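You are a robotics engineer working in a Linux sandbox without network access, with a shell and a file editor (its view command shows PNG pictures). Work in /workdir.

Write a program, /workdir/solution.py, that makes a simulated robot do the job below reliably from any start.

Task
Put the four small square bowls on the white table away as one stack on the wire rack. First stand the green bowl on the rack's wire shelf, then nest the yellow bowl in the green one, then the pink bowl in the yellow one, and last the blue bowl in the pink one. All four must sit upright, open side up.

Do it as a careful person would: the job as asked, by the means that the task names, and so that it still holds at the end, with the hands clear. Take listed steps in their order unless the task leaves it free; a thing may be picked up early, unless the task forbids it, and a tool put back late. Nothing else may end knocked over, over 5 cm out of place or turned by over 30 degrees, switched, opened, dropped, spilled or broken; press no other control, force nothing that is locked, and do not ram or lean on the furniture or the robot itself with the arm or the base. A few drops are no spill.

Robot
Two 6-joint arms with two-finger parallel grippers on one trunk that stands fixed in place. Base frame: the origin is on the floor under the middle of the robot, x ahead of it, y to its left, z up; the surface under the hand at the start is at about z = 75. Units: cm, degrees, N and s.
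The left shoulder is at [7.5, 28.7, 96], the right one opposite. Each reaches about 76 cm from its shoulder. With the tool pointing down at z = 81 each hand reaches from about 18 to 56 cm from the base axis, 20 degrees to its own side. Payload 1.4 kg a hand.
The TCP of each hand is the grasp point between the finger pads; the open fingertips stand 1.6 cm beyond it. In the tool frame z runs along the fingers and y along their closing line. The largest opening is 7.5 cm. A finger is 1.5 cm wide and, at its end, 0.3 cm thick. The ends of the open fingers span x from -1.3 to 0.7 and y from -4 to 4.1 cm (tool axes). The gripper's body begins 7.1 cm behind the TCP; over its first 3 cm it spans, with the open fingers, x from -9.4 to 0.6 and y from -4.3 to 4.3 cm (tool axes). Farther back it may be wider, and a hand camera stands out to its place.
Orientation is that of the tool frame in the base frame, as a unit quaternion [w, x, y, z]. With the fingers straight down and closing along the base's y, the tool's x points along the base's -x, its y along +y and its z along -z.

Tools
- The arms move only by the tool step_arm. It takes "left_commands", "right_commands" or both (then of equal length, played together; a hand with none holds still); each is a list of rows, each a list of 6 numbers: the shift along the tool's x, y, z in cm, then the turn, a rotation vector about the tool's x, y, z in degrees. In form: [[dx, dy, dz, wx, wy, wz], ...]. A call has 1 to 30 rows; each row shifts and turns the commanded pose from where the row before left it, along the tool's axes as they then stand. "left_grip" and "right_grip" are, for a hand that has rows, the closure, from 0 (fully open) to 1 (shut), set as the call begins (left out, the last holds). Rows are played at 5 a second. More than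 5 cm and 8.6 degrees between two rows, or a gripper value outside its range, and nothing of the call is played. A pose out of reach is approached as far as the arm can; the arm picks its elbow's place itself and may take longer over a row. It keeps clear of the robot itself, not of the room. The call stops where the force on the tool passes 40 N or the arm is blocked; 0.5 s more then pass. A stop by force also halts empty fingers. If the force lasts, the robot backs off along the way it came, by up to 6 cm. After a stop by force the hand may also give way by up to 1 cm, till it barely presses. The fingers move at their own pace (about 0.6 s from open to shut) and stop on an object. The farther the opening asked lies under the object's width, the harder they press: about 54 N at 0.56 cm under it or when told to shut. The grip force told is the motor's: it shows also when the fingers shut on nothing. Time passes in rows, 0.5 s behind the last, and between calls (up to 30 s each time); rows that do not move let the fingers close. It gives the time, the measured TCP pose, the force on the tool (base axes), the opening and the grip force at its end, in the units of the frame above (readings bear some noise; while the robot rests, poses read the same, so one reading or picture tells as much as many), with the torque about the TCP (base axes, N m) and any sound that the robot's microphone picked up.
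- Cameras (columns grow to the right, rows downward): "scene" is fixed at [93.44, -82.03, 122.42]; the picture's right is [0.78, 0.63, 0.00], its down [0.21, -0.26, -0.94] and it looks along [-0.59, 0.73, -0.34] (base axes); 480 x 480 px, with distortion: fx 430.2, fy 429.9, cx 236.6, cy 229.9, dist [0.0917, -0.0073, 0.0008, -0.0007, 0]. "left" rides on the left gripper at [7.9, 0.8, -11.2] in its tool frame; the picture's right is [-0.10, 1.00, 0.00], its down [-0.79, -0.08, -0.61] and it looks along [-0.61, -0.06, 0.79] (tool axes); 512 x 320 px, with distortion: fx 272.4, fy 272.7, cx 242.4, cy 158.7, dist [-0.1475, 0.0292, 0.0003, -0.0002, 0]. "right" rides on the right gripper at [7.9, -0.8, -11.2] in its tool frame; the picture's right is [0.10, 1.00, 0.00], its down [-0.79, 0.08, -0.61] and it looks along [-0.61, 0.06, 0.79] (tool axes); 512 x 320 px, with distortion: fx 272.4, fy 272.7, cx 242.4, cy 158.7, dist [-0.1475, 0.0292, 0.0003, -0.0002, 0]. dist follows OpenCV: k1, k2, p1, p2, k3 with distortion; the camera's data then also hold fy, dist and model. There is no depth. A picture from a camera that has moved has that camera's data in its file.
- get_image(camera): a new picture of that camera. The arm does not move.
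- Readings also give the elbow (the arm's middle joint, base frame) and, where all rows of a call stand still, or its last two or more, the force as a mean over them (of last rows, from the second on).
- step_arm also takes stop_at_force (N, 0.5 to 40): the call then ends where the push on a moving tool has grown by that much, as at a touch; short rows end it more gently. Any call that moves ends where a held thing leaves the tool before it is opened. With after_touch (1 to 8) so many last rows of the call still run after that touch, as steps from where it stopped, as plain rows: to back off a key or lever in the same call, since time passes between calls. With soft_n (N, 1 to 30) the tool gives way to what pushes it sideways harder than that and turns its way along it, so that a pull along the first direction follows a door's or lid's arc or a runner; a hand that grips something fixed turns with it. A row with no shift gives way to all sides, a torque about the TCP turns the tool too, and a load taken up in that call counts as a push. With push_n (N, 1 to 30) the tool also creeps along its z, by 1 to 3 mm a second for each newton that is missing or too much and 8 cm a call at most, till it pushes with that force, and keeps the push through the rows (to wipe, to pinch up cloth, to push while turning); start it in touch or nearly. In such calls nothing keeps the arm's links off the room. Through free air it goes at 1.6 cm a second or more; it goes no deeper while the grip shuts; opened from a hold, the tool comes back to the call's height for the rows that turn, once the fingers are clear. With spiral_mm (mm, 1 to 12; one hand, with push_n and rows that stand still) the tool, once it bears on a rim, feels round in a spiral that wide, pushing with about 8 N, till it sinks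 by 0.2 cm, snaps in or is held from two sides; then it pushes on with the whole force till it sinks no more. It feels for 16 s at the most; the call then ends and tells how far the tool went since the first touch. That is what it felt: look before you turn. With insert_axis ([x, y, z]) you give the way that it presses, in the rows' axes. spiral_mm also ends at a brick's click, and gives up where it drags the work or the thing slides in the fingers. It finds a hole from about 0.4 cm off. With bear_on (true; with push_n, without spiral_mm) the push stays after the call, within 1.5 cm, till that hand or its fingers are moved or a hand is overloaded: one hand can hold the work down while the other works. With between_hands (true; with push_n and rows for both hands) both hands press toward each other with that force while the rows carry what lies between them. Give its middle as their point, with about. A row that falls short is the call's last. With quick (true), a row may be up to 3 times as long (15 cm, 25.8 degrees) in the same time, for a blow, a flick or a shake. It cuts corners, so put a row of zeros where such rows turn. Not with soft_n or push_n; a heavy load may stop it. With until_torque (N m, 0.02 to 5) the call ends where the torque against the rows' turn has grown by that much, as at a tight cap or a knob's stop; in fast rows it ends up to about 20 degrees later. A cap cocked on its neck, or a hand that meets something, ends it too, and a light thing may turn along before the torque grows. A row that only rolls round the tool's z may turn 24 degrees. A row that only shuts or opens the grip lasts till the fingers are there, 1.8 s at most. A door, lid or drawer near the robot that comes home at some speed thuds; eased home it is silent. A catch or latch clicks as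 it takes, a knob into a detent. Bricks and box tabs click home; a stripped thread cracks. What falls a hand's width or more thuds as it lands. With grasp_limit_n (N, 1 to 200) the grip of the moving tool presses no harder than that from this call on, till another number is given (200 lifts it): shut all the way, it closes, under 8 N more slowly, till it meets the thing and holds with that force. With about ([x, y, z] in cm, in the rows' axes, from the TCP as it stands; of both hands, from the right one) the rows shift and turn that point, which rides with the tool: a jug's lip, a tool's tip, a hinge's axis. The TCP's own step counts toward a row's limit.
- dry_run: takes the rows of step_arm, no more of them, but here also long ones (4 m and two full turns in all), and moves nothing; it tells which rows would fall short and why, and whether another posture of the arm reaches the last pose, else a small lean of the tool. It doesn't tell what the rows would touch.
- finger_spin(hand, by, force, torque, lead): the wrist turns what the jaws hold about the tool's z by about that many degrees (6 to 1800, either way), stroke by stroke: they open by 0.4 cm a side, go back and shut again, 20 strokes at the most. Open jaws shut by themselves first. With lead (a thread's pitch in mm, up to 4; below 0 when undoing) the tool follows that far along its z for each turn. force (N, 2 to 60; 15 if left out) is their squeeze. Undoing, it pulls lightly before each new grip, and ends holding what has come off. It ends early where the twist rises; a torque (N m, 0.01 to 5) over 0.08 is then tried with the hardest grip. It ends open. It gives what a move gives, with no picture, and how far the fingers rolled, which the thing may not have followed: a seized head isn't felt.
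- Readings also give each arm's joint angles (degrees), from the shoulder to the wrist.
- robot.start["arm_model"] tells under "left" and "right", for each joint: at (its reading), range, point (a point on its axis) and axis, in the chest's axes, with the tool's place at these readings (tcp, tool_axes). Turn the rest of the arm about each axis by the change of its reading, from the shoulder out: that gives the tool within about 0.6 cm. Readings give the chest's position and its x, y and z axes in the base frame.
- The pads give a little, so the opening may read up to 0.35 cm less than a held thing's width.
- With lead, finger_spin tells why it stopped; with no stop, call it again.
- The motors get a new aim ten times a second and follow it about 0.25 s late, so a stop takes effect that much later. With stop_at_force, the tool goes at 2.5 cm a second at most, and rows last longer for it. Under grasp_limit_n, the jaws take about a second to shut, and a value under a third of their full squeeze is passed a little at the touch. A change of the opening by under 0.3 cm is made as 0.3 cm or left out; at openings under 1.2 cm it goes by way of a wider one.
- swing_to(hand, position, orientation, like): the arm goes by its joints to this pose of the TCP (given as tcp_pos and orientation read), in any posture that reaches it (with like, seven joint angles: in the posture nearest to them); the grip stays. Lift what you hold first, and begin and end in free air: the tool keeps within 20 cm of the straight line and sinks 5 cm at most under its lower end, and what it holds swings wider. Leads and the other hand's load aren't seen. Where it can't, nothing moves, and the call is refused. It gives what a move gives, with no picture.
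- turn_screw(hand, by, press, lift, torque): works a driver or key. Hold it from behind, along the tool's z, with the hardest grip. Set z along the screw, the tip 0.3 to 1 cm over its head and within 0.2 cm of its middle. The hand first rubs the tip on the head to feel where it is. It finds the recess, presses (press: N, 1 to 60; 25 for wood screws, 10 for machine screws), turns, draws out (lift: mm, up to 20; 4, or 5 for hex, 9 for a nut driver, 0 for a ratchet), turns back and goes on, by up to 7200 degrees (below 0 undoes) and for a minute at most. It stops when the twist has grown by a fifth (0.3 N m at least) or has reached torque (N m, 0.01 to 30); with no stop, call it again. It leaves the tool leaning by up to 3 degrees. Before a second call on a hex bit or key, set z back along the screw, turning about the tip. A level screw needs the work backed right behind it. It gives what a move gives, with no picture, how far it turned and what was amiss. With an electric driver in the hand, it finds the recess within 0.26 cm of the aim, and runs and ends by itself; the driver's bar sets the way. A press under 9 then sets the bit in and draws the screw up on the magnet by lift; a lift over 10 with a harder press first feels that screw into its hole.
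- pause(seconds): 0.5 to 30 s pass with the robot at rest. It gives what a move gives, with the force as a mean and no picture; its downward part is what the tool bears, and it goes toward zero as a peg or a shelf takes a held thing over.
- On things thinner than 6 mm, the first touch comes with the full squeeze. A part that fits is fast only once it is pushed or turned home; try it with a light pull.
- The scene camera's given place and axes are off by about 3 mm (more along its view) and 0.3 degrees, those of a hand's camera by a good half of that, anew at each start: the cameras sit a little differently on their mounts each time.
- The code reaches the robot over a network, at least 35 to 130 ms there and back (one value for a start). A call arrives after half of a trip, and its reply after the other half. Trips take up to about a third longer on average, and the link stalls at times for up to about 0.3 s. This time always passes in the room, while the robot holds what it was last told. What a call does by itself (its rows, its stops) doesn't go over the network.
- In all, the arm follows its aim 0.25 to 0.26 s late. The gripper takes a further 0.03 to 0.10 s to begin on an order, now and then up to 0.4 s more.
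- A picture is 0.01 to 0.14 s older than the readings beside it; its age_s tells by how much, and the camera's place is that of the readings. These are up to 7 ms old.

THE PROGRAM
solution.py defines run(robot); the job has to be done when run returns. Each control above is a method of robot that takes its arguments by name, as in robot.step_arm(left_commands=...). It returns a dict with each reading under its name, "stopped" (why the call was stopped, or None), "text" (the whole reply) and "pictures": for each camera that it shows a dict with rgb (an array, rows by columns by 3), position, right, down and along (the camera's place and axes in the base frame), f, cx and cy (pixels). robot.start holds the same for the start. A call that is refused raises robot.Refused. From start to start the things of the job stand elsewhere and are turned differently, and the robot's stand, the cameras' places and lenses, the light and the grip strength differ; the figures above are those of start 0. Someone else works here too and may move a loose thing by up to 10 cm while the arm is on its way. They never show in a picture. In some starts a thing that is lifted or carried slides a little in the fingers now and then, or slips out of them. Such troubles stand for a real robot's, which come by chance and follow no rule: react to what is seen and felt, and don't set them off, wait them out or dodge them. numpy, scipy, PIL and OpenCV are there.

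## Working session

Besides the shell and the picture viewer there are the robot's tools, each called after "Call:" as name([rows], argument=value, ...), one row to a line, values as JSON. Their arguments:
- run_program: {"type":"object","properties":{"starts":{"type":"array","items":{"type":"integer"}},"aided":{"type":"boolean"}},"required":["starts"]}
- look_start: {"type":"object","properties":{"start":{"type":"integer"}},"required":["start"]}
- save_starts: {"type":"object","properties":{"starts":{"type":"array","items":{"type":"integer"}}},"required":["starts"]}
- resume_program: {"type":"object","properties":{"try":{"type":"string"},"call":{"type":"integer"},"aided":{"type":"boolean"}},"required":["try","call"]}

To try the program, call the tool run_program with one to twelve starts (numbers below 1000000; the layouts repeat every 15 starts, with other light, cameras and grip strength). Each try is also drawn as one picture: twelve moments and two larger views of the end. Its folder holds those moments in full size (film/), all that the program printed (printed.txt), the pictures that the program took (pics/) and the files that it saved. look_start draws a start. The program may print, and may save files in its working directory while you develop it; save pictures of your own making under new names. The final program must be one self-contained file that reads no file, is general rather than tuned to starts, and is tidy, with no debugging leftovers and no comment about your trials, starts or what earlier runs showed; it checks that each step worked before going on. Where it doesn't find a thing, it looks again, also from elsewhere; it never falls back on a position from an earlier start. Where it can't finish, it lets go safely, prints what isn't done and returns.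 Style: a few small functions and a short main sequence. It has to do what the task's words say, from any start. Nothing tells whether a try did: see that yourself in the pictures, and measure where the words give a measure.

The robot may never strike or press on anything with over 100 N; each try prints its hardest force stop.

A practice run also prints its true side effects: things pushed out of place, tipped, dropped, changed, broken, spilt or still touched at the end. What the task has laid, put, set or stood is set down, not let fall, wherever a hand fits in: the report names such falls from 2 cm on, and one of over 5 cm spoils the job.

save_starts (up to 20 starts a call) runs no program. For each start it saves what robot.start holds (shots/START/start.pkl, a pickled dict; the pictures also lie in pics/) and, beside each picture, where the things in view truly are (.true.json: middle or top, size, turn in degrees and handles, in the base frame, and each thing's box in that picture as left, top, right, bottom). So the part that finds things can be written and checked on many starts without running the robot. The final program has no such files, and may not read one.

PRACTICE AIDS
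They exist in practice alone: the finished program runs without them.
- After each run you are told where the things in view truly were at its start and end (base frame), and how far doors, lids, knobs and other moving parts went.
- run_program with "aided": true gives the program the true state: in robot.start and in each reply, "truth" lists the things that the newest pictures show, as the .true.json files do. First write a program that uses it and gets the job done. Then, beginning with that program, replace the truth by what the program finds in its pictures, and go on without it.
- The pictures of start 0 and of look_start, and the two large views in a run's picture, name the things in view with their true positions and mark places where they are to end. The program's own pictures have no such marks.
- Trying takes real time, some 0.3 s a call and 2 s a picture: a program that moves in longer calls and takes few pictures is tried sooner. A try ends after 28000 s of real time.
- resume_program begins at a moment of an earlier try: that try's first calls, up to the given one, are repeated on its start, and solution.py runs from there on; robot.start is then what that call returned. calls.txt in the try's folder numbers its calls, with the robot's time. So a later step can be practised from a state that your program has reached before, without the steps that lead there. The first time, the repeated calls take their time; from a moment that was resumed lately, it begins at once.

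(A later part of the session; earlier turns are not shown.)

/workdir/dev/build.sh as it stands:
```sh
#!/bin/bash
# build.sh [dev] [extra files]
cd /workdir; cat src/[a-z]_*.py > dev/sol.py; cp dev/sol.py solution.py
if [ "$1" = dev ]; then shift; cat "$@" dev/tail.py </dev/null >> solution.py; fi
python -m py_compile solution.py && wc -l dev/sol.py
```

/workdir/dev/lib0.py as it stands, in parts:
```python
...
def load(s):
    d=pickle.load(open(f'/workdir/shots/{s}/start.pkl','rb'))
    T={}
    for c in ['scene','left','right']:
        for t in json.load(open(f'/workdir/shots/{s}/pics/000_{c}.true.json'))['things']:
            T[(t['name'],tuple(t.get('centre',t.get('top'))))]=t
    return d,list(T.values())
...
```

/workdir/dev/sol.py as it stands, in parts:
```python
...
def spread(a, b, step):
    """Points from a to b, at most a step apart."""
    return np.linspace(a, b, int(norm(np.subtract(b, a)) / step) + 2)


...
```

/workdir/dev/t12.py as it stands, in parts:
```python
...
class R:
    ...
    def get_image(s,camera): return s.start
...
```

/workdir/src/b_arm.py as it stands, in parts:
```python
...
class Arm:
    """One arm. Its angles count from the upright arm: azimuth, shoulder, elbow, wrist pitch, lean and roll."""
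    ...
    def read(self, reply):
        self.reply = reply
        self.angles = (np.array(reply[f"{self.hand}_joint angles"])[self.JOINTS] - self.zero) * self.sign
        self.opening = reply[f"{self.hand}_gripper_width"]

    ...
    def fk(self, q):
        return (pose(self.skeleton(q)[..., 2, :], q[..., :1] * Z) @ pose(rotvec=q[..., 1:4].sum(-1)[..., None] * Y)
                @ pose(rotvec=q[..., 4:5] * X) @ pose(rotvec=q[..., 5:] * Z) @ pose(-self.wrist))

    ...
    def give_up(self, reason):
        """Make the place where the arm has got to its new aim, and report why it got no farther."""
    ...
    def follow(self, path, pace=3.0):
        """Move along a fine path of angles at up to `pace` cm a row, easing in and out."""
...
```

```bash
cd /workdir && grep -n -B8 -A16 '^LOOK 7 ' runs/012_start7/log.txt | grep -v ' obs ' | cut -c1-210; echo =======; grep -n -B8 -A22 '^LOOK 25 ' runs/017_start62/log.txt | grep -v ' obs ' | cut -c1-210
```

```text
83-       green (65.06 -24.49 78.72 yaw 10.4 tilt 1.0) err [-0.22  0.09 -0.08] yaw 0.4 truetilt 2 z [78.6, 83.4] inhand [ 0.08 -0.06 -0.12  1.75 -0.16 -0.03]
84-       blue (54.61 -10.72 75.00 yaw 69.7 tilt 0.4) err [-0.29  0.09 -0.  ] yaw -0.3 truetilt 0 z [75.0, 79.4] 
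85-       truth [([65.3, -24.6, 81.0], 10.0, 2)]
86->> set_down right
87-   call 25 right 19 rows t 81.3 tcp [66.29, -1.39, 99.45] F [-11.2, -6.4, -4.4] w 0.25 56.8  
88-   settle 0.7 0.68/1.0 -> 0.68/1.0 in 0 slack 0.3 lead [ 0.15  0.5  -0.2   0.2   0.04 -0.05]
91:LOOK 7 call 26 right ['green'] cpu 0.2 cal [-0.48  0.4  -0.12  2.7  -1.6  -0.79  0.43 -0.31 -0.01] [0. 0. 0. 0. 0. 0.]
92-       green (70.21 -3.84 94.22 yaw 59.5 tilt 0.6) err [0.49 0.95 3.02] yaw 0.5 truetilt 4 z [90.8, 96.0] inhand [ 0.07 -0.08 -0.09  1.81 -0.51 -0.21]
93-       truth [([69.7, -4.8, 93.4], 59.0, 4)]
94-   call 27 right 6 rows t 83.3 tcp [67.7, -1.0, 95.51] F [7.4, 3.5, 1.6] w 0.25 56.6  
95-   call 28 right 1 rows t 84.0 tcp [67.7, -0.88, 95.52] F [9.4, 3.7, 1.7] w 0.25 57.4  
96-   call 29 right 1 rows t 84.9 tcp [67.56, -1.02, 96.32] F [-9.2, -3.9, -3.0] w 0.25 56.9  
97-   settle 0.25 0.65/0.9 -> 0.18/0.2 in 2 slack 0.8 lead [-0.09 -0.42 -0.2   0.2  -0.31  0.03]
98-   call 30 right 3 rows t 86.0 tcp [68.05, -0.73, 95.42] F [4.5, 3.0, 2.7] w 0.25 57.1  
99-   settle inf 0.28/0.6 -> 0.28/0.6 in 0 slack 0.9 lead [-0.07  0.5   0.2  -0.2  -0.29  0.04]
100-   call 31 right 3 rows t 88.2 tcp [68.0, -0.7, 95.46] F [0.2, 0.0, 0.0] w 3.05 0.0  
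101-   call 32 right 9 rows t 90.6 tcp [64.04, -4.56, 98.17] F [6.8, 3.3, 2.1] w 3.05 0.0  
102-   settle 1 0.59/0.8 -> 0.59/0.8 in 0 slack 4.2 lead [-0.15 -0.5   0.2  -0.2  -0.29 -0.25]
103-   call 33 right 3 rows t 91.8 tcp [64.04, -4.56, 98.17] F [5.3, 2.7, 1.3] w 3.05 0.2  
106-LOOK 8 call 34 right ['green', 'pink'] cpu 0.1 cal [-0.41  0.5  -0.08  2.72 -1.63 -0.8   0.51 -0.35  0.05] [ 0.22  0.07  0.08 -0.11  0.15 -0.16]
107-       green (71.56 -3.32 89.93 yaw 62.4 tilt 0.5) err [-0.33  0.16  0.03] yaw 1.4 truetilt 0 z [89.9, 94.3] 
=======
308-LOOK 24 call 74 right ['yellow'] cpu 0.2 cal [ 0.   -0.07 -0.04  5.99  0.68  2.61  1.47 -0.53 -0.05] [0. 0. 0. 0. 0. 0.]
309-       yellow (61.86 -21.52 95.94 yaw -55.0 tilt 0.8) err [-0.42 -0.8   0.14] yaw 0.0 truetilt 0 z [95.8, 100.2] inhand [ 0.05 -0.09 -0.04 -1.36 -0.07  0.27]
310-       truth [([67.1, -27.8, 92.1], -45.0, 0), ([62.3, -20.7, 98.0], -55.0, 0)]
311-   call 75 right 3 rows t 186.7 tcp [60.79, -19.07, 102.53] F [-13.1, -3.8, -6.6] w 0.24 50.9  
312-   settle 0.7 0.19/0.6 -> 0.19/0.6 in 0 slack 0.8 lead [ 0.15  0.5  -0.2   0.2   0.25  0.25]
315:LOOK 25 call 76 right ['green', 'yellow'] cpu 0.2 cal [-0.01 -0.01 -0.06  5.99  0.67  2.6   1.46 -0.53 -0.03] [ 0.04 -0.04  0.09  0.05  0.08  0.  ]
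316-       green (70.75 -31.38 89.91 yaw 42.7 tilt 0.1) err [ 3.65 -3.59  0.01] yaw -2.3 truetilt 0 z [89.9, 94.3] 
317-       yellow (64.36 -18.05 97.13 yaw -55.1 tilt 0.4) err [ 0.85 -0.33  2.73] yaw -0.1 truetilt 3 z [94.1, 99.1] inhand [ 0.08 -0.11 -0.07 -1.44 -0.27  0.24]
318-       truth [([67.1, -27.8, 92.1], -45.0, 0), ([63.5, -17.7, 96.6], -55.0, 3)]
319-   call 77 right 3 rows t 188.2 tcp [58.41, -22.83, 101.22] F [12.6, 2.7, 4.0] w 0.24 50.7  
320-   settle 0.7 0.42/1.3 -> 0.42/1.3 in 0 slack 3.7 lead [-0.15 -0.5   0.2  -0.2  -0.25 -0.25]
321-!! TROUBLE in nest the stack has moved
322->> free_hands
323->> set_down right
324->> bring_over right
325-   call 78 right 21 rows t 193.4 tcp [41.9, -40.26, 85.45] F [-3.3, 0.8, 1.7] w 0.24 51.5  
326-   settle 0.7 0.20/0.3 -> 0.20/0.3 in 0 slack 10.7 lead [ 0.15  0.5   0.2  -0.2   0.25  0.25]
328-LOOK 26 call 79 right ['yellow'] cpu 0.1 cal [-0.01 -0.01 -0.06  5.99  0.67  2.6   1.46 -0.53 -0.03] [0. 0. 0. 0. 0. 0.]
329-       yellow (45.07 -37.25 80.10 yaw -46.0 tilt 0.3) err [-0.42 -0.55 -0.1 ] yaw -0.0 truetilt 1 z [80.1, 84.7] inhand [ 0.07 -0.13 -0.09 -1.47 -0.37  0.23]
330-       truth [([67.1, -27.8, 92.1], -45.0, 0), ([45.5, -36.7, 82.4], -46.0, 1)]
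331-   call 80 right 6 rows t 195.4 tcp [42.89, -40.54, 81.55] F [-2.5, 0.9, 3.0] w 0.24 51.4  
332-   settle 0.25 0.19/0.4 -> 0.19/0.4 in 0 slack 10.5 lead [ 0.15  0.5   0.2  -0.2   0.25  0.25]
333-   call 81 right 3 rows t 196.6 tcp [42.95, -40.51, 80.45] F [-3.0, 0.6, 1.6] w 0.24 50.8  
334-   settle inf 0.40/0.8 -> 0.40/0.8 in 0 slack 10.6 lead [ 0.15  0.5   0.   -0.2   0.25  0.25]
335->> let_go right
336-   call 82 right 3 rows t 198.0 tcp [42.96, -40.5, 80.46] F [-1.4, 0.7, 0.8] w 2.96 0.0  
337-   call 83 right 4 rows t 199.4 tcp [42.73, -40.48, 82.49] F [2.1, -1.6, -2.5] w 2.96 0.1  
```

```bash
cd /workdir && cat > solution.py <<'EOF'
import numpy as np
def run(robot):
    def show(tag, r):
        T=[t for t in r.get('truth') or [] if t['name']=='square bowl' and t['centre'][2]>85]
        print(tag, 't',r['t'], r['left_tcp_pos'], r['left_joint angles'], r['left_elbow'], 'F',r['left_force'], [(t['centre'],t['tilt']) for t in T])
    print(robot.start['text'][:1500])
    for i in range(3):
        show('img', robot.get_image(camera='left'))
    robot.pause(seconds=1)
    show('pause', robot.get_image(camera='left'))
    for row in ([0,0,-0.3,0,0,0],)*6+([0,0,0.3,0,0,0],)*6:
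        robot.step_arm(left_commands=[row])
        show(str(row[2]), robot.get_image(camera='left'))
EOF
```

```text
(no output)
```

Call:
resume_program(try="022_start51", call=130, aided=true)

```text
start 51: the program crashed; ended at 271 s after 1 calls; force stops 0; side effects: yellow bowl is still touched; picture: runs/023_start51/film.png
truly, at the start (base frame, cm): square bowl middle [65.5, -31.8, 77.2], turned 150.0 degrees; wire rack top [73.0, 6.6, 89.9], turned -90.0 degrees; square bowl middle [32.2, 8.0, 77.2], turned 8.0 degrees; green bowl top [65.5, -31.8, 75.4], turned 150.0 degrees; square bowl middle [48.4, 18.1, 77.2], turned 141.0 degrees; yellow bowl top [32.2, 8.0, 75.4], turned 8.0 degrees; square bowl middle [48.1, -2.9, 77.2], turned 30.0 degrees; pink bowl top [48.4, 18.1, 75.4], turned 141.0 degrees
truly, at the end (base frame, cm): square bowl middle [70.0, 7.9, 92.5], turned -173.0 degrees; square bowl middle [68.6, 7.9, 94.3], turned 95.0 degrees; green bowl top [70.6, 7.9, 90.9], turned -173.0 degrees; square bowl middle [48.4, 18.1, 77.2], turned 141.0 degrees; yellow bowl top [68.5, 7.9, 92.6], turned 95.0 degrees; square bowl middle [48.1, -2.9, 77.2], turned 30.0 degrees; pink bowl top [48.4, 18.1, 75.4], turned 141.0 degrees; wire rack middle [73.2, 6.2, 83.5], turned -90.0 degrees
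t: 270.9
left_tcp_pos: [64.9, 6.55, 102.51]
left_orientation: [0.485, 0.629, 0.587, -0.154]
left_force: [-12.8, 3.2, -4.6]
left_ft_torque: [-0.05, -0.09, -0.01]
left_gripper_width: 0.21
left_finger_force: 56.0
left_joint angles: [14.0, 53.8, 0.0, 33.5, 43.5, 47.4, -59.7]
left_elbow: [28.6, 24.29, 111.58]
right_tcp_pos: [24.05, -47.94, 102.23]
right_orientation: [0.16, 0.374, 0.911, -0.065]
right_force: [2.0, -1.7, 1.8]
right_ft_torque: [0.03, 0.01, 0.02]
right_gripper_width: 3.04
right_finger_force: 0.0
right_joint angles: [-44.9, -11.8, 0.0, 105.4, 66.6, 89.8, -0.2]
right_elbow: [3.6, -27.6, 121.79]
left joints allow a turn about the tool's z of: [50.0, -10.0]
chest position: [-0.0, 0.0, 95.99]
chest axes: [[1.0, 0.0, 0.0], [0.0, 1.0, 0.0], [0.0, 0.0, 1.0]]
Traceback (most recent call last):
  File "solution.py", line 8, in run
    show('img', robot.get_image(camera='left'))
    ~~~~^^^^^^^^^^^^^^^^^^^^^^^^^^^^^^^^^^^^^^^
  File "solution.py", line 5, in show
    print(tag, 't',r['t'], r['left_tcp_pos'], r['left_joint angles'], r['left_elbow'], 'F',r['left_force'], [(t['centre'],t['tilt']) for t in T])
                   ~^^^^^
KeyError: 't'
```

```bash
cd /workdir && cat > solution.py <<'EOF'
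import numpy as np
def run(robot):
    def show(tag, r):
        p=robot.get_image(camera='left')
        T=[t for t in p.get('truth') or [] if t['name']=='square bowl' and t['centre'][2]>85]
        print(tag, 't',r['t'], r['left_tcp_pos'], r['left_joint angles'], 'F',r['left_force'], [(t['centre'],t['tilt']) for t in T])
    show('start', robot.start)
    show('pause', robot.pause(seconds=1))
    for row in ([0,0,-0.3,0,0,0],)*6+([0,0,0.3,0,0,0],)*6:
        show(str(row[2]), robot.step_arm(left_commands=[row]))
EOF
```

```text
(no output)
```

Call:
resume_program(try="022_start51", call=130, aided=true)

```text
start 51: the program ran to its end; ended at 283 s after 27 calls; force stops 0; side effects: yellow bowl is still touched; picture: runs/024_start51/film.png
truly, at the start (base frame, cm): square bowl middle [65.5, -31.8, 77.2], turned 150.0 degrees; wire rack top [73.0, 6.6, 89.9], turned -90.0 degrees; square bowl middle [32.2, 8.0, 77.2], turned 8.0 degrees; green bowl top [65.5, -31.8, 75.4], turned 150.0 degrees; square bowl middle [48.4, 18.1, 77.2], turned 141.0 degrees; yellow bowl top [32.2, 8.0, 75.4], turned 8.0 degrees; square bowl middle [48.1, -2.9, 77.2], turned 30.0 degrees; pink bowl top [48.4, 18.1, 75.4], turned 141.0 degrees
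truly, at the end (base frame, cm): square bowl middle [70.5, 7.8, 92.1], turned -175.0 degrees; square bowl middle [69.4, 7.8, 97.8], turned 95.0 degrees; green bowl top [70.5, 7.8, 90.3], turned -175.0 degrees; square bowl middle [48.4, 18.1, 77.2], turned 141.0 degrees; yellow bowl top [69.5, 7.7, 96.1], turned 95.0 degrees; square bowl middle [48.1, -2.9, 77.2], turned 30.0 degrees; pink bowl top [48.4, 18.1, 75.4], turned 141.0 degrees; wire rack middle [73.2, 6.2, 83.5], turned -90.0 degrees
start t 270.9 [64.9, 6.55, 102.51] [14.0, 53.8, 0.0, 33.5, 43.5, 47.4, -59.7] F [-12.8, 3.2, -4.6] [([70.0, 7.9, 92.5], 21), ([68.6, 7.9, 94.3], 1)]
pause t 272.6 [64.76, 6.56, 102.31] [14.1, 53.8, 0.0, 33.7, 44.0, 47.4, -59.7] F [-10.2, 3.2, -5.1] [([70.5, 7.8, 92.1], 0), ([69.4, 7.7, 97.9], 4)]
-0.3 t 273.4 [64.66, 6.74, 102.31] [13.9, 53.8, 0.0, 33.2, 44.9, 47.4, -59.7] F [-7.5, -0.1, -2.9] [([70.5, 7.8, 92.1], 0), ([69.2, 7.7, 97.8], 3)]
-0.3 t 274.2 [64.46, 6.89, 101.17] [13.8, 54.4, 0.0, 33.9, 45.4, 47.4, -59.7] F [8.4, -1.9, 1.6] [([70.5, 7.8, 92.1], 0), ([68.9, 7.8, 96.5], 2)]
-0.3 t 275.1 [64.38, 7.01, 101.19] [13.7, 54.1, 0.0, 34.4, 45.5, 47.3, -59.8] F [10.8, -2.7, 2.1] [([70.5, 7.8, 92.1], 0), ([68.8, 7.8, 96.4], 1)]
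-0.3 t 275.9 [64.21, 7.17, 101.26] [13.6, 53.5, 0.0, 35.1, 45.6, 47.3, -59.9] F [8.8, -2.6, 2.9] [([70.5, 7.8, 92.1], 0), ([68.7, 7.9, 96.6], 1)]
-0.3 t 276.9 [64.11, 7.41, 101.33] [13.4, 52.8, 0.0, 36.2, 45.3, 47.3, -60.1] F [14.5, -3.0, 2.8] [([70.5, 7.8, 92.1], 0), ([68.6, 8.2, 96.7], 1)]
-0.3 t 277.7 [64.14, 7.63, 101.38] [13.2, 52.4, 0.0, 36.8, 45.0, 47.1, -60.4] F [1.1, -0.9, -2.2] [([70.5, 7.8, 92.1], 0), ([68.7, 8.4, 96.7], 1)]
0.3 t 278.6 [64.14, 7.59, 101.35] [13.2, 52.4, 0.0, 36.9, 45.0, 47.1, -60.4] F [-0.7, 0.2, -1.7] [([70.5, 7.8, 92.1], 0), ([68.7, 8.4, 96.7], 1)]
0.3 t 279.5 [64.33, 7.38, 102.46] [13.4, 52.2, 0.0, 35.7, 44.7, 47.1, -60.3] F [4.1, -0.6, 0.2] [([70.5, 7.8, 92.1], 0), ([69.0, 8.3, 98.0], 3)]
0.3 t 280.3 [64.49, 7.21, 102.59] [13.5, 52.4, 0.0, 35.3, 44.3, 47.1, -60.2] F [-8.6, 2.2, -3.2] [([70.5, 7.8, 92.1], 0), ([69.2, 8.2, 98.2], 3)]
0.3 t 281.2 [64.61, 7.08, 102.51] [13.6, 53.2, 0.0, 34.2, 44.6, 47.1, -60.1] F [-10.9, 1.4, -4.1] [([70.5, 7.8, 92.1], 0), ([69.3, 8.2, 98.1], 4)]
0.3 t 282.1 [64.81, 6.91, 102.49] [13.7, 53.8, 0.0, 33.3, 44.5, 47.1, -60.0] F [-14.8, 2.3, -5.7] [([70.5, 7.8, 92.1], 0), ([69.4, 8.0, 98.0], 4)]
0.3 t 282.9 [64.87, 6.63, 102.26] [13.9, 54.3, 0.0, 32.8, 44.4, 47.2, -59.7] F [-14.0, 2.2, -4.8] [([70.5, 7.8, 92.1], 0), ([69.4, 7.8, 97.8], 4)]
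```

```bash
cd /workdir && cat > solution.py <<'EOF'
import numpy as np
def run(robot):
    for i in range(16):
        p=robot.get_image(camera='left'); c=p['pictures']['left']
        T=[t for t in p.get('truth') or [] if t['name']=='square bowl' and t['centre'][2]>85]
        print(i, c.get('age_s'), np.round(c['position'],2), [(t['centre'],t['tilt']) for t in T], p['text'][:60].replace('\n',' '))
EOF
```

```text
(no output)
```

Call:
resume_program(try="022_start51", call=130, aided=true)

```text
start 51: the program ran to its end; ended at 272 s after 16 calls; force stops 0; side effects: yellow bowl is still touched; picture: runs/025_start51/film.png
truly, at the start (base frame, cm): square bowl middle [65.5, -31.8, 77.2], turned 150.0 degrees; wire rack top [73.0, 6.6, 89.9], turned -90.0 degrees; square bowl middle [32.2, 8.0, 77.2], turned 8.0 degrees; green bowl top [65.5, -31.8, 75.4], turned 150.0 degrees; square bowl middle [48.4, 18.1, 77.2], turned 141.0 degrees; yellow bowl top [32.2, 8.0, 75.4], turned 8.0 degrees; square bowl middle [48.1, -2.9, 77.2], turned 30.0 degrees; pink bowl top [48.4, 18.1, 75.4], turned 141.0 degrees
truly, at the end (base frame, cm): square bowl middle [70.5, 7.8, 92.1], turned -175.0 degrees; square bowl middle [69.4, 7.7, 97.9], turned 95.0 degrees; green bowl top [70.5, 7.8, 90.3], turned -175.0 degrees; square bowl middle [48.4, 18.1, 77.2], turned 141.0 degrees; yellow bowl top [69.5, 7.6, 96.1], turned 95.0 degrees; square bowl middle [48.1, -2.9, 77.2], turned 30.0 degrees; pink bowl top [48.4, 18.1, 75.4], turned 141.0 degrees; wire rack middle [73.2, 6.2, 83.5], turned -90.0 degrees
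0 0.082 [ 63.44  20.22 102.09] [([70.0, 7.9, 92.5], 21), ([68.6, 7.9, 94.3], 1)] taken
1 0.085 [ 63.36  20.22 101.95] [([70.0, 7.9, 92.5], 20), ([68.6, 7.9, 94.4], 1)] taken
2 0.098 [ 63.33  20.25 101.83] [([70.1, 7.8, 92.4], 17), ([68.6, 7.9, 94.5], 1)] taken
3 0.101 [ 63.31  20.25 101.81] [([70.2, 7.8, 92.3], 14), ([68.7, 7.9, 94.8], 1)] taken
4 0.081 [ 63.31  20.25 101.82] [([70.2, 7.8, 92.2], 10), ([68.7, 7.8, 95.1], 1)] taken
5 0.108 [ 63.31  20.25 101.83] [([70.3, 7.8, 92.2], 7), ([68.8, 7.8, 95.4], 1)] taken
6 0.101 [ 63.31  20.25 101.83] [([70.3, 7.8, 92.1], 4), ([68.9, 7.8, 95.6], 1)] taken
7 0.081 [ 63.31  20.25 101.84] [([70.4, 7.8, 92.1], 1), ([69.0, 7.8, 95.9], 1)] taken
8 0.084 [ 63.31  20.25 101.84] [([70.5, 7.8, 92.1], 0), ([69.0, 7.8, 96.2], 2)] taken
9 0.11 [ 63.3   20.25 101.82] [([70.5, 7.8, 92.1], 0), ([69.1, 7.8, 96.4], 2)] taken
10 0.113 [ 63.29  20.26 101.81] [([70.5, 7.8, 92.1], 0), ([69.1, 7.7, 96.7], 2)] taken
11 0.093 [ 63.29  20.26 101.8 ] [([70.5, 7.8, 92.1], 0), ([69.2, 7.7, 97.0], 3)] taken
12 0.096 [ 63.29  20.26 101.81] [([70.5, 7.8, 92.1], 0), ([69.3, 7.7, 97.3], 3)] taken
13 0.089 [ 63.29  20.26 101.82] [([70.5, 7.8, 92.1], 0), ([69.3, 7.7, 97.6], 4)] taken
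14 0.103 [ 63.35  20.24 102.02] [([70.5, 7.8, 92.1], 0), ([69.4, 7.7, 97.8], 4)] taken
15 0.106 [ 63.36  20.24 102.07] [([70.5, 7.8, 92.1], 0), ([69.4, 7.7, 97.9], 4)] taken
```

```bash
cd /workdir && cat > dev/exp1.py <<'EOF'

import pickle
np.set_printoptions(precision=2,suppress=True,linewidth=200)
class Fake:
    def __init__(s,robot,st): s._r=robot; s.start=st; s.Refused=robot.Refused
    def __getattr__(s,n): return getattr(s._r,n)
def run(robot):
    st,log=pickle.load(open('/workdir/runs/022_start51/log.pkl','rb'))
    arm=Arm(Fake(robot,st),'left'); arm.read(robot.start); arm.give_up_=None
    try: arm.give_up('x')
    except Trouble: pass
    def true():
        p=robot.get_image(camera='left')
        T=[t for t in p.get('truth') or [] if t['name']=='square bowl' and t['centre'][2]>93]
        return np.array(T[0]['centre']) if T else np.full(3,np.nan)
    def post(bend,z=106):
        qs=np.array([[15,u,bend,131-u-bend,0,0] for u in np.arange(-10,70,0.1)])
        return qs[np.abs(arm.fk(qs)[:,2,3]-z).argmin()]
    def move(b0,b1,pace):
        arm.follow(np.array([post(b) for b in spread([b0],[b1],1)[1:,0]]),pace=pace)
        a=true()-arm.fk(arm.angles)[:3,3]; t=arm.reply['t']; arm.read(robot.pause(seconds=2.5)); b=true()-arm.fk(arm.angles)[:3,3]
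        print(b0,b1,pace,'t',t,'transient',a-b,'rest',b,'bend %.1f'%arm.angles[2])
    arm.follow(spread(arm.goal,arm.goal-(0,12,-12,0,0,0),1)); arm.follow(spread(arm.goal,post(100),1)); robot.pause(seconds=2)
    for b0,b1,pace in [(100,60,3),(60,40,3),(40,60,3),(60,30,3),(30,60,3),(60,20,3),(20,60,3),(60,20,1),(20,30,3),(30,20,3),(20,100,3),(100,30,3),(30,100,3),(100,20,3),(20,60,1),(60,14,0.5)]:
        move(b0,b1,pace)
EOF
dev/build.sh; cat dev/exp1.py >> solution.py
```

```text
1219 dev/sol.py
```

Call:
resume_program(try="022_start51", call=130, aided=true)

```text
start 51: the program ran to its end; ended at 373 s after 68 calls; force stops 0; side effects: yellow bowl is still touched; picture: runs/026_start51/film.png
truly, at the start (base frame, cm): square bowl middle [65.5, -31.8, 77.2], turned 150.0 degrees; wire rack top [73.0, 6.6, 89.9], turned -90.0 degrees; square bowl middle [32.2, 8.0, 77.2], turned 8.0 degrees; green bowl top [65.5, -31.8, 75.4], turned 150.0 degrees; square bowl middle [48.4, 18.1, 77.2], turned 141.0 degrees; yellow bowl top [32.2, 8.0, 75.4], turned 8.0 degrees; square bowl middle [48.1, -2.9, 77.2], turned 30.0 degrees; pink bowl top [48.4, 18.1, 75.4], turned 141.0 degrees
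truly, at the end (base frame, cm): square bowl middle [70.5, 7.8, 92.1], turned -174.0 degrees; square bowl middle [61.5, 48.3, 99.6], turned -167.0 degrees; green bowl top [70.5, 7.8, 90.3], turned -174.0 degrees; square bowl middle [48.4, 18.1, 77.2], turned 141.0 degrees; yellow bowl top [61.4, 47.7, 98.0], turned -167.0 degrees; square bowl middle [48.1, -2.9, 77.2], turned 30.0 degrees; pink bowl top [48.4, 18.1, 75.4], turned 141.0 degrees; wire rack middle [73.2, 6.2, 83.5], turned -90.0 degrees
100 60 3 t 284.3 transient [ 0.04 -0.05  0.07] rest [-1.3   2.84 -5.36] bend 61.0
60 40 3 t 288.9 transient [-0.   -0.07  0.02] rest [-1.25  2.85 -5.34] bend 41.2
40 60 3 t 293.5 transient [-0.03 -0.01 -0.07] rest [-1.37  2.86 -5.31] bend 60.9
60 30 3 t 298.3 transient [0.06 0.02 0.2 ] rest [-1.38  2.69 -5.5 ] bend 32.6
30 60 3 t 303.2 transient [ 0.02  0.   -0.09] rest [-1.38  2.93 -5.42] bend 60.1
60 20 3 t 308.0 transient [-0.88 -0.17 -2.97] rest [-1.63  2.7  -5.64] bend 19.9
20 60 3 t 312.8 transient [1.42 0.28 3.09] rest [-1.38  2.89 -5.34] bend 59.3
60 20 1 t 319.2 transient [-0.29 -0.07 -0.64] rest [-1.63  2.62 -5.65] bend 20.1
20 30 3 t 323.4 transient [0.41 0.1  0.91] rest [-1.55  2.71 -5.62] bend 28.1
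30 20 3 t 327.6 transient [-0.62 -0.13 -1.59] rest [-1.66  2.71 -5.68] bend 19.3
20 100 3 t 334.3 transient [0. 0. 0.] rest [-1.32  3.05 -5.34] bend 99.4
100 30 3 t 340.7 transient [-0.03  0.05  0.02] rest [-1.39  2.8  -5.42] bend 30.7
30 100 3 t 347.2 transient [ 0.   -0.01  0.  ] rest [-1.38  3.04 -5.3 ] bend 99.1
100 20 3 t 353.8 transient [-0.77 -0.19 -2.06] rest [-1.62  2.59 -5.67] bend 21.6
20 60 1 t 360.2 transient [0. 0. 0.] rest [-1.34  2.81 -5.38] bend 60.0
60 14 0.5 t 369.4 transient [-0.02 -0.08  0.3 ] rest [-1.94  2.65 -5.94] bend 15.8
```

```bash
cd /workdir && cat src/b_arm.py && cat dev/exp1.py && cat dev/build.sh
```

```text
# ---------------------------------------------------------------- the arms

def finger_points(opening):
    """The corners of both fingers in the tool's frame."""
    corners = [(0.6, 0, 1.6), (-0.9, 0, 1.6), (0.6, 0.35, 1.6), (-0.9, 0.35, 1.6), (-2, 0, 0), (0.65, 0.8, 0),
               (-3.8, 0, -2), (0.65, 0, -2), (0.65, 1.2, -2), (-6, 0, -4), (0.65, 0, -4), (0.65, 1.7, -4),
               (-9.4, 0, -5.5), (0.65, 0, -5.7), (0.65, 2.4, -5.7), (-4.4, 3.3, -5.7)]
    return [(np.array(corners) + opening / 2 * Y) * (1, side, 1) for side in (1, -1)]


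# The gripper's body, its camera and the wrist as balls in the tool's frame: x, y, z, radius.
HAND_BALLS = np.vstack([grid((-8.2, -4.4, -0.6), (-3.2, 0, 3.2), [-8], [1.7]),
                        grid([-4.4], [0], (-11.5, -15, -18), [3.2]),
                        [(8.2, 0.6, -11.8, 1.7), (8.2, -0.6, -11.8, 1.7), (5, 0, -12, 1.0), (2, 0, -12, 1.0)]])


class Arm:
    """One arm. Its angles count from the upright arm: azimuth, shoulder, elbow, wrist pitch, lean and roll."""

    JOINTS = [0, 1, 3, 4, 5, 6]
    FRICTION = np.array([0.15, 0.5, 0.2, 0.2, 0.25, 0.25])    # a moving joint trails its aim by at least this

    def __init__(self, robot, hand):
        self.robot, self.hand = robot, hand
        start, model = robot.start, robot.start["arm_model"][hand]
        chest = from_axes(start["chest axes"], start["chest position"])
        tool = chest @ from_axes(model["tool_axes"], model["tcp"])
        axis = np.array(model["axis"])[self.JOINTS] @ chest[:3, :3].T
        point = apply(chest, np.array(model["point"])[self.JOINTS])
        wrist = point[5] + axis[5] * np.linalg.lstsq(np.c_[axis[4], -axis[5]], point[5] - point[4], rcond=None)[0][1]
        self.base = point[0] * (1, 1, 0)
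        flat = (np.vstack([point[1:4], wrist]) - self.base) @ np.c_[np.cross(axis[1], Z), Z]
        self.shoulder, self.lengths = flat[0], norm(np.diff(flat, axis=0), axis=1)
        self.wrist = apply(inv(tool), wrist[None])[0]
        self.sign = np.sign([axis[0, 2], 1, 1, 1, np.cross(axis[3], tool[:3, 2]) @ axis[4], axis[5] @ tool[:3, 2]])
        self.zero = np.array(model["at"])[self.JOINTS] - self.sign * self.ik(tool)
        self.limits = np.sort((np.array(model["range"])[self.JOINTS].T - self.zero) * self.sign, axis=0)
        self.read(start)
        self.goal, self.lead = self.angles, np.zeros(6)
        self.mount = inv(self.fk(self.angles)) @ camera_pose(start["pictures"][hand])

    def read(self, reply):
        self.reply = reply
        self.angles = (np.array(reply[f"{self.hand}_joint angles"])[self.JOINTS] - self.zero) * self.sign
        self.opening = reply[f"{self.hand}_gripper_width"]

    def skeleton(self, q):
        """Where the elbow, the wrist's pitch joint and the wrist's centre are."""
        a = np.radians(q)
        slope = np.cumsum(a[..., 1:4], -1)
        r = self.shoulder[0] + np.cumsum(self.lengths * np.sin(slope), -1)
        z = self.shoulder[1] + np.cumsum(self.lengths * np.cos(slope), -1)
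        return self.base + np.stack([r * np.cos(a[..., :1]), r * np.sin(a[..., :1]), z], -1)

    def fk(self, q):
        return (pose(self.skeleton(q)[..., 2, :], q[..., :1] * Z) @ pose(rotvec=q[..., 1:4].sum(-1)[..., None] * Y)
                @ pose(rotvec=q[..., 4:5] * X) @ pose(rotvec=q[..., 5:] * Z) @ pose(-self.wrist))

    def ik(self, T):
        """The angles for a tool pose; not numbers where it is out of reach."""
        w = T[..., :3, 3] + T[..., :3, :3] @ self.wrist - self.base
        azimuth = np.arctan2(w[..., 1], w[..., 0])
        c, s = np.cos(azimuth)[..., None], np.sin(azimuth)[..., None]
        out, side = c * T[..., 0, :3] + s * T[..., 1, :3], c * T[..., 1, :3] - s * T[..., 0, :3]
        pitch = np.arctan2(out[..., 2], T[..., 2, 2]) % (2 * np.pi)
        lean, roll = -np.arcsin(np.clip(side[..., 2], -1, 1)), np.arctan2(side[..., 0], side[..., 1])
        upper, fore, last = self.lengths
        u = np.hypot(w[..., 0], w[..., 1]) - last * np.sin(pitch) - self.shoulder[0]
        v = w[..., 2] - last * np.cos(pitch) - self.shoulder[1]
        with np.errstate(invalid="ignore"):
            bend = np.arccos((u * u + v * v - upper ** 2 - fore ** 2) / (2 * upper * fore))
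        up = np.arctan2(u, v) - np.arctan2(fore * np.sin(bend), upper + fore * np.cos(bend))
        return np.degrees(np.stack([azimuth, up, bend, pitch - up - bend, lean, roll], -1))

    def slack(self, q):
        """Roughly how many cm the arm is from full stretch and from its joints' ends."""
        stretch = self.lengths[:2].sum() * (1 - np.cos(np.radians(q[..., 2] / 2)))
        ends = np.minimum(q - self.limits[0], self.limits[1] - q).min(-1) / 4
        return np.nan_to_num(np.minimum(stretch, ends), nan=-9)

    def balls(self, q):
        """Centres and radii of balls that cover the hand without its fingers, the wrist and the forearm."""
        elbow, joint, _ = np.moveaxis(self.skeleton(q), -2, 0)
        motor = apply(self.fk(q * (1, 1, 1, 1, 1, 0)), self.wrist[None] - 6.8 * X)
        centres = [apply(self.fk(q), HAND_BALLS[:, :3]), motor, np.linspace(elbow, joint, 5, axis=-2)]
        return np.concatenate(centres, -2), np.r_[HAND_BALLS[:, 3], [4.3] * 6]

    def play(self, goals, trim=0.0, **options):
        """Send one row for each goal, aiming ahead of it by what the joints' friction holds back."""
        aims = [self.goal + self.lead]
        for goal in goals:
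            push, lead = 2 * (goal - self.goal) + trim, self.lead + trim
            self.lead = np.clip(lead + push, np.minimum(lead, -self.FRICTION), np.maximum(lead, self.FRICTION))
            self.goal = goal
            aims.append(goal + self.lead)
        poses = self.fk(np.array(aims))
        rows = between(poses[:-1], poses[1:])
        for i in range(0, len(rows), 30):
            try:
                self.read(self.robot.step_arm(**{f"{self.hand}_commands": rows[i:i + 30].tolist()}, **options))
            except self.robot.Refused as refusal:
                self.give_up(refusal)
            short = "out of reach" in self.reply["text"] or np.abs(self.angles - aims[i:i + 31][-1]).max() > 6
            if short or self.reply["stopped"]:
                self.give_up(self.reply["stopped"] or "it fell short")

    def give_up(self, reason):
        """Make the place where the arm has got to its new aim, and report why it got no farther."""
        names = {"position": "tcp_pos", "orientation": "orientation", "like": "joint angles"}
        here = {name: self.reply[f"{self.hand}_{reading}"] for name, reading in names.items()}
        with contextlib.suppress(self.robot.Refused):
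            self.robot.swing_to(hand=self.hand, **here)
        self.goal, self.lead = self.angles, np.zeros(6)
        raise Trouble(f"the {self.hand} arm was stopped ({reason})")

    def follow(self, path, pace=3.0):
        """Move along a fine path of angles at up to `pace` cm a row, easing in and out."""
        path = np.vstack([self.goal, path])
        poses = self.fk(path)
        steps = between(poses[:-1], poses[1:])
        way = np.r_[0, np.cumsum(np.maximum(norm(steps[:, :3], axis=1), norm(steps[:, 3:], axis=1) / 2))]
        t = np.linspace(0, 1, int(1.5 * way[-1] / pace) + 3)[1:]
        self.play(np.stack([np.interp(way[-1] * t * t * (3 - 2 * t), way, joint) for joint in path.T], 1))

    def settle(self, within):
        """Take up what the soft joints still lack of the goal. They come to rest a little differently each time."""
        for _ in range(4):
            miss = between(self.fk(self.angles), self.fk(self.goal))
            if norm(miss[:3]) < within and norm(miss[3:]) < 6 * within:
                break
            self.play([self.goal], trim=np.clip(0.6 * (self.goal - self.angles), -1.5 - self.lead, 1.5 - self.lead))

    def rise_to(self, height):
        tool = self.fk(self.goal)
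        if tool[2, 3] < height:
            self.follow(self.ik(pose(spread(0 * Z, (height - tool[2, 3]) * Z, 1)) @ tool))

    def grip(self, opening):
        self.play([self.goal] * 3, **{f"{self.hand}_grip": 1 - opening / 7.5})

import pickle
np.set_printoptions(precision=2,suppress=True,linewidth=200)
class Fake:
    def __init__(s,robot,st): s._r=robot; s.start=st; s.Refused=robot.Refused
    def __getattr__(s,n): return getattr(s._r,n)
def run(robot):
    st,log=pickle.load(open('/workdir/runs/022_start51/log.pkl','rb'))
    arm=Arm(Fake(robot,st),'left'); arm.read(robot.start); arm.give_up_=None
    try: arm.give_up('x')
    except Trouble: pass
    def true():
        p=robot.get_image(camera='left')
        T=[t for t in p.get('truth') or [] if t['name']=='square bowl' and t['centre'][2]>93]
        return np.array(T[0]['centre']) if T else np.full(3,np.nan)
    def post(bend,z=106):
        qs=np.array([[15,u,bend,131-u-bend,0,0] for u in np.arange(-10,70,0.1)])
        return qs[np.abs(arm.fk(qs)[:,2,3]-z).argmin()]
    def move(b0,b1,pace):
        arm.follow(np.array([post(b) for b in spread([b0],[b1],1)[1:,0]]),pace=pace)
        a=true()-arm.fk(arm.angles)[:3,3]; t=arm.reply['t']; arm.read(robot.pause(seconds=2.5)); b=true()-arm.fk(arm.angles)[:3,3]
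        print(b0,b1,pace,'t',t,'transient',a-b,'rest',b,'bend %.1f'%arm.angles[2])
    arm.follow(spread(arm.goal,arm.goal-(0,12,-12,0,0,0),1)); arm.follow(spread(arm.goal,post(100),1)); robot.pause(seconds=2)
    for b0,b1,pace in [(100,60,3),(60,40,3),(40,60,3),(60,30,3),(30,60,3),(60,20,3),(20,60,3),(60,20,1),(20,30,3),(30,20,3),(20,100,3),(100,30,3),(30,100,3),(100,20,3),(20,60,1),(60,14,0.5)]:
        move(b0,b1,pace)
#!/bin/bash
# build.sh [dev] [extra files]
cd /workdir; cat src/[a-z]_*.py > dev/sol.py; cp dev/sol.py solution.py
if [ "$1" = dev ]; then shift; cat "$@" dev/tail.py </dev/null >> solution.py; fi
python -m py_compile solution.py && wc -l dev/sol.py
```

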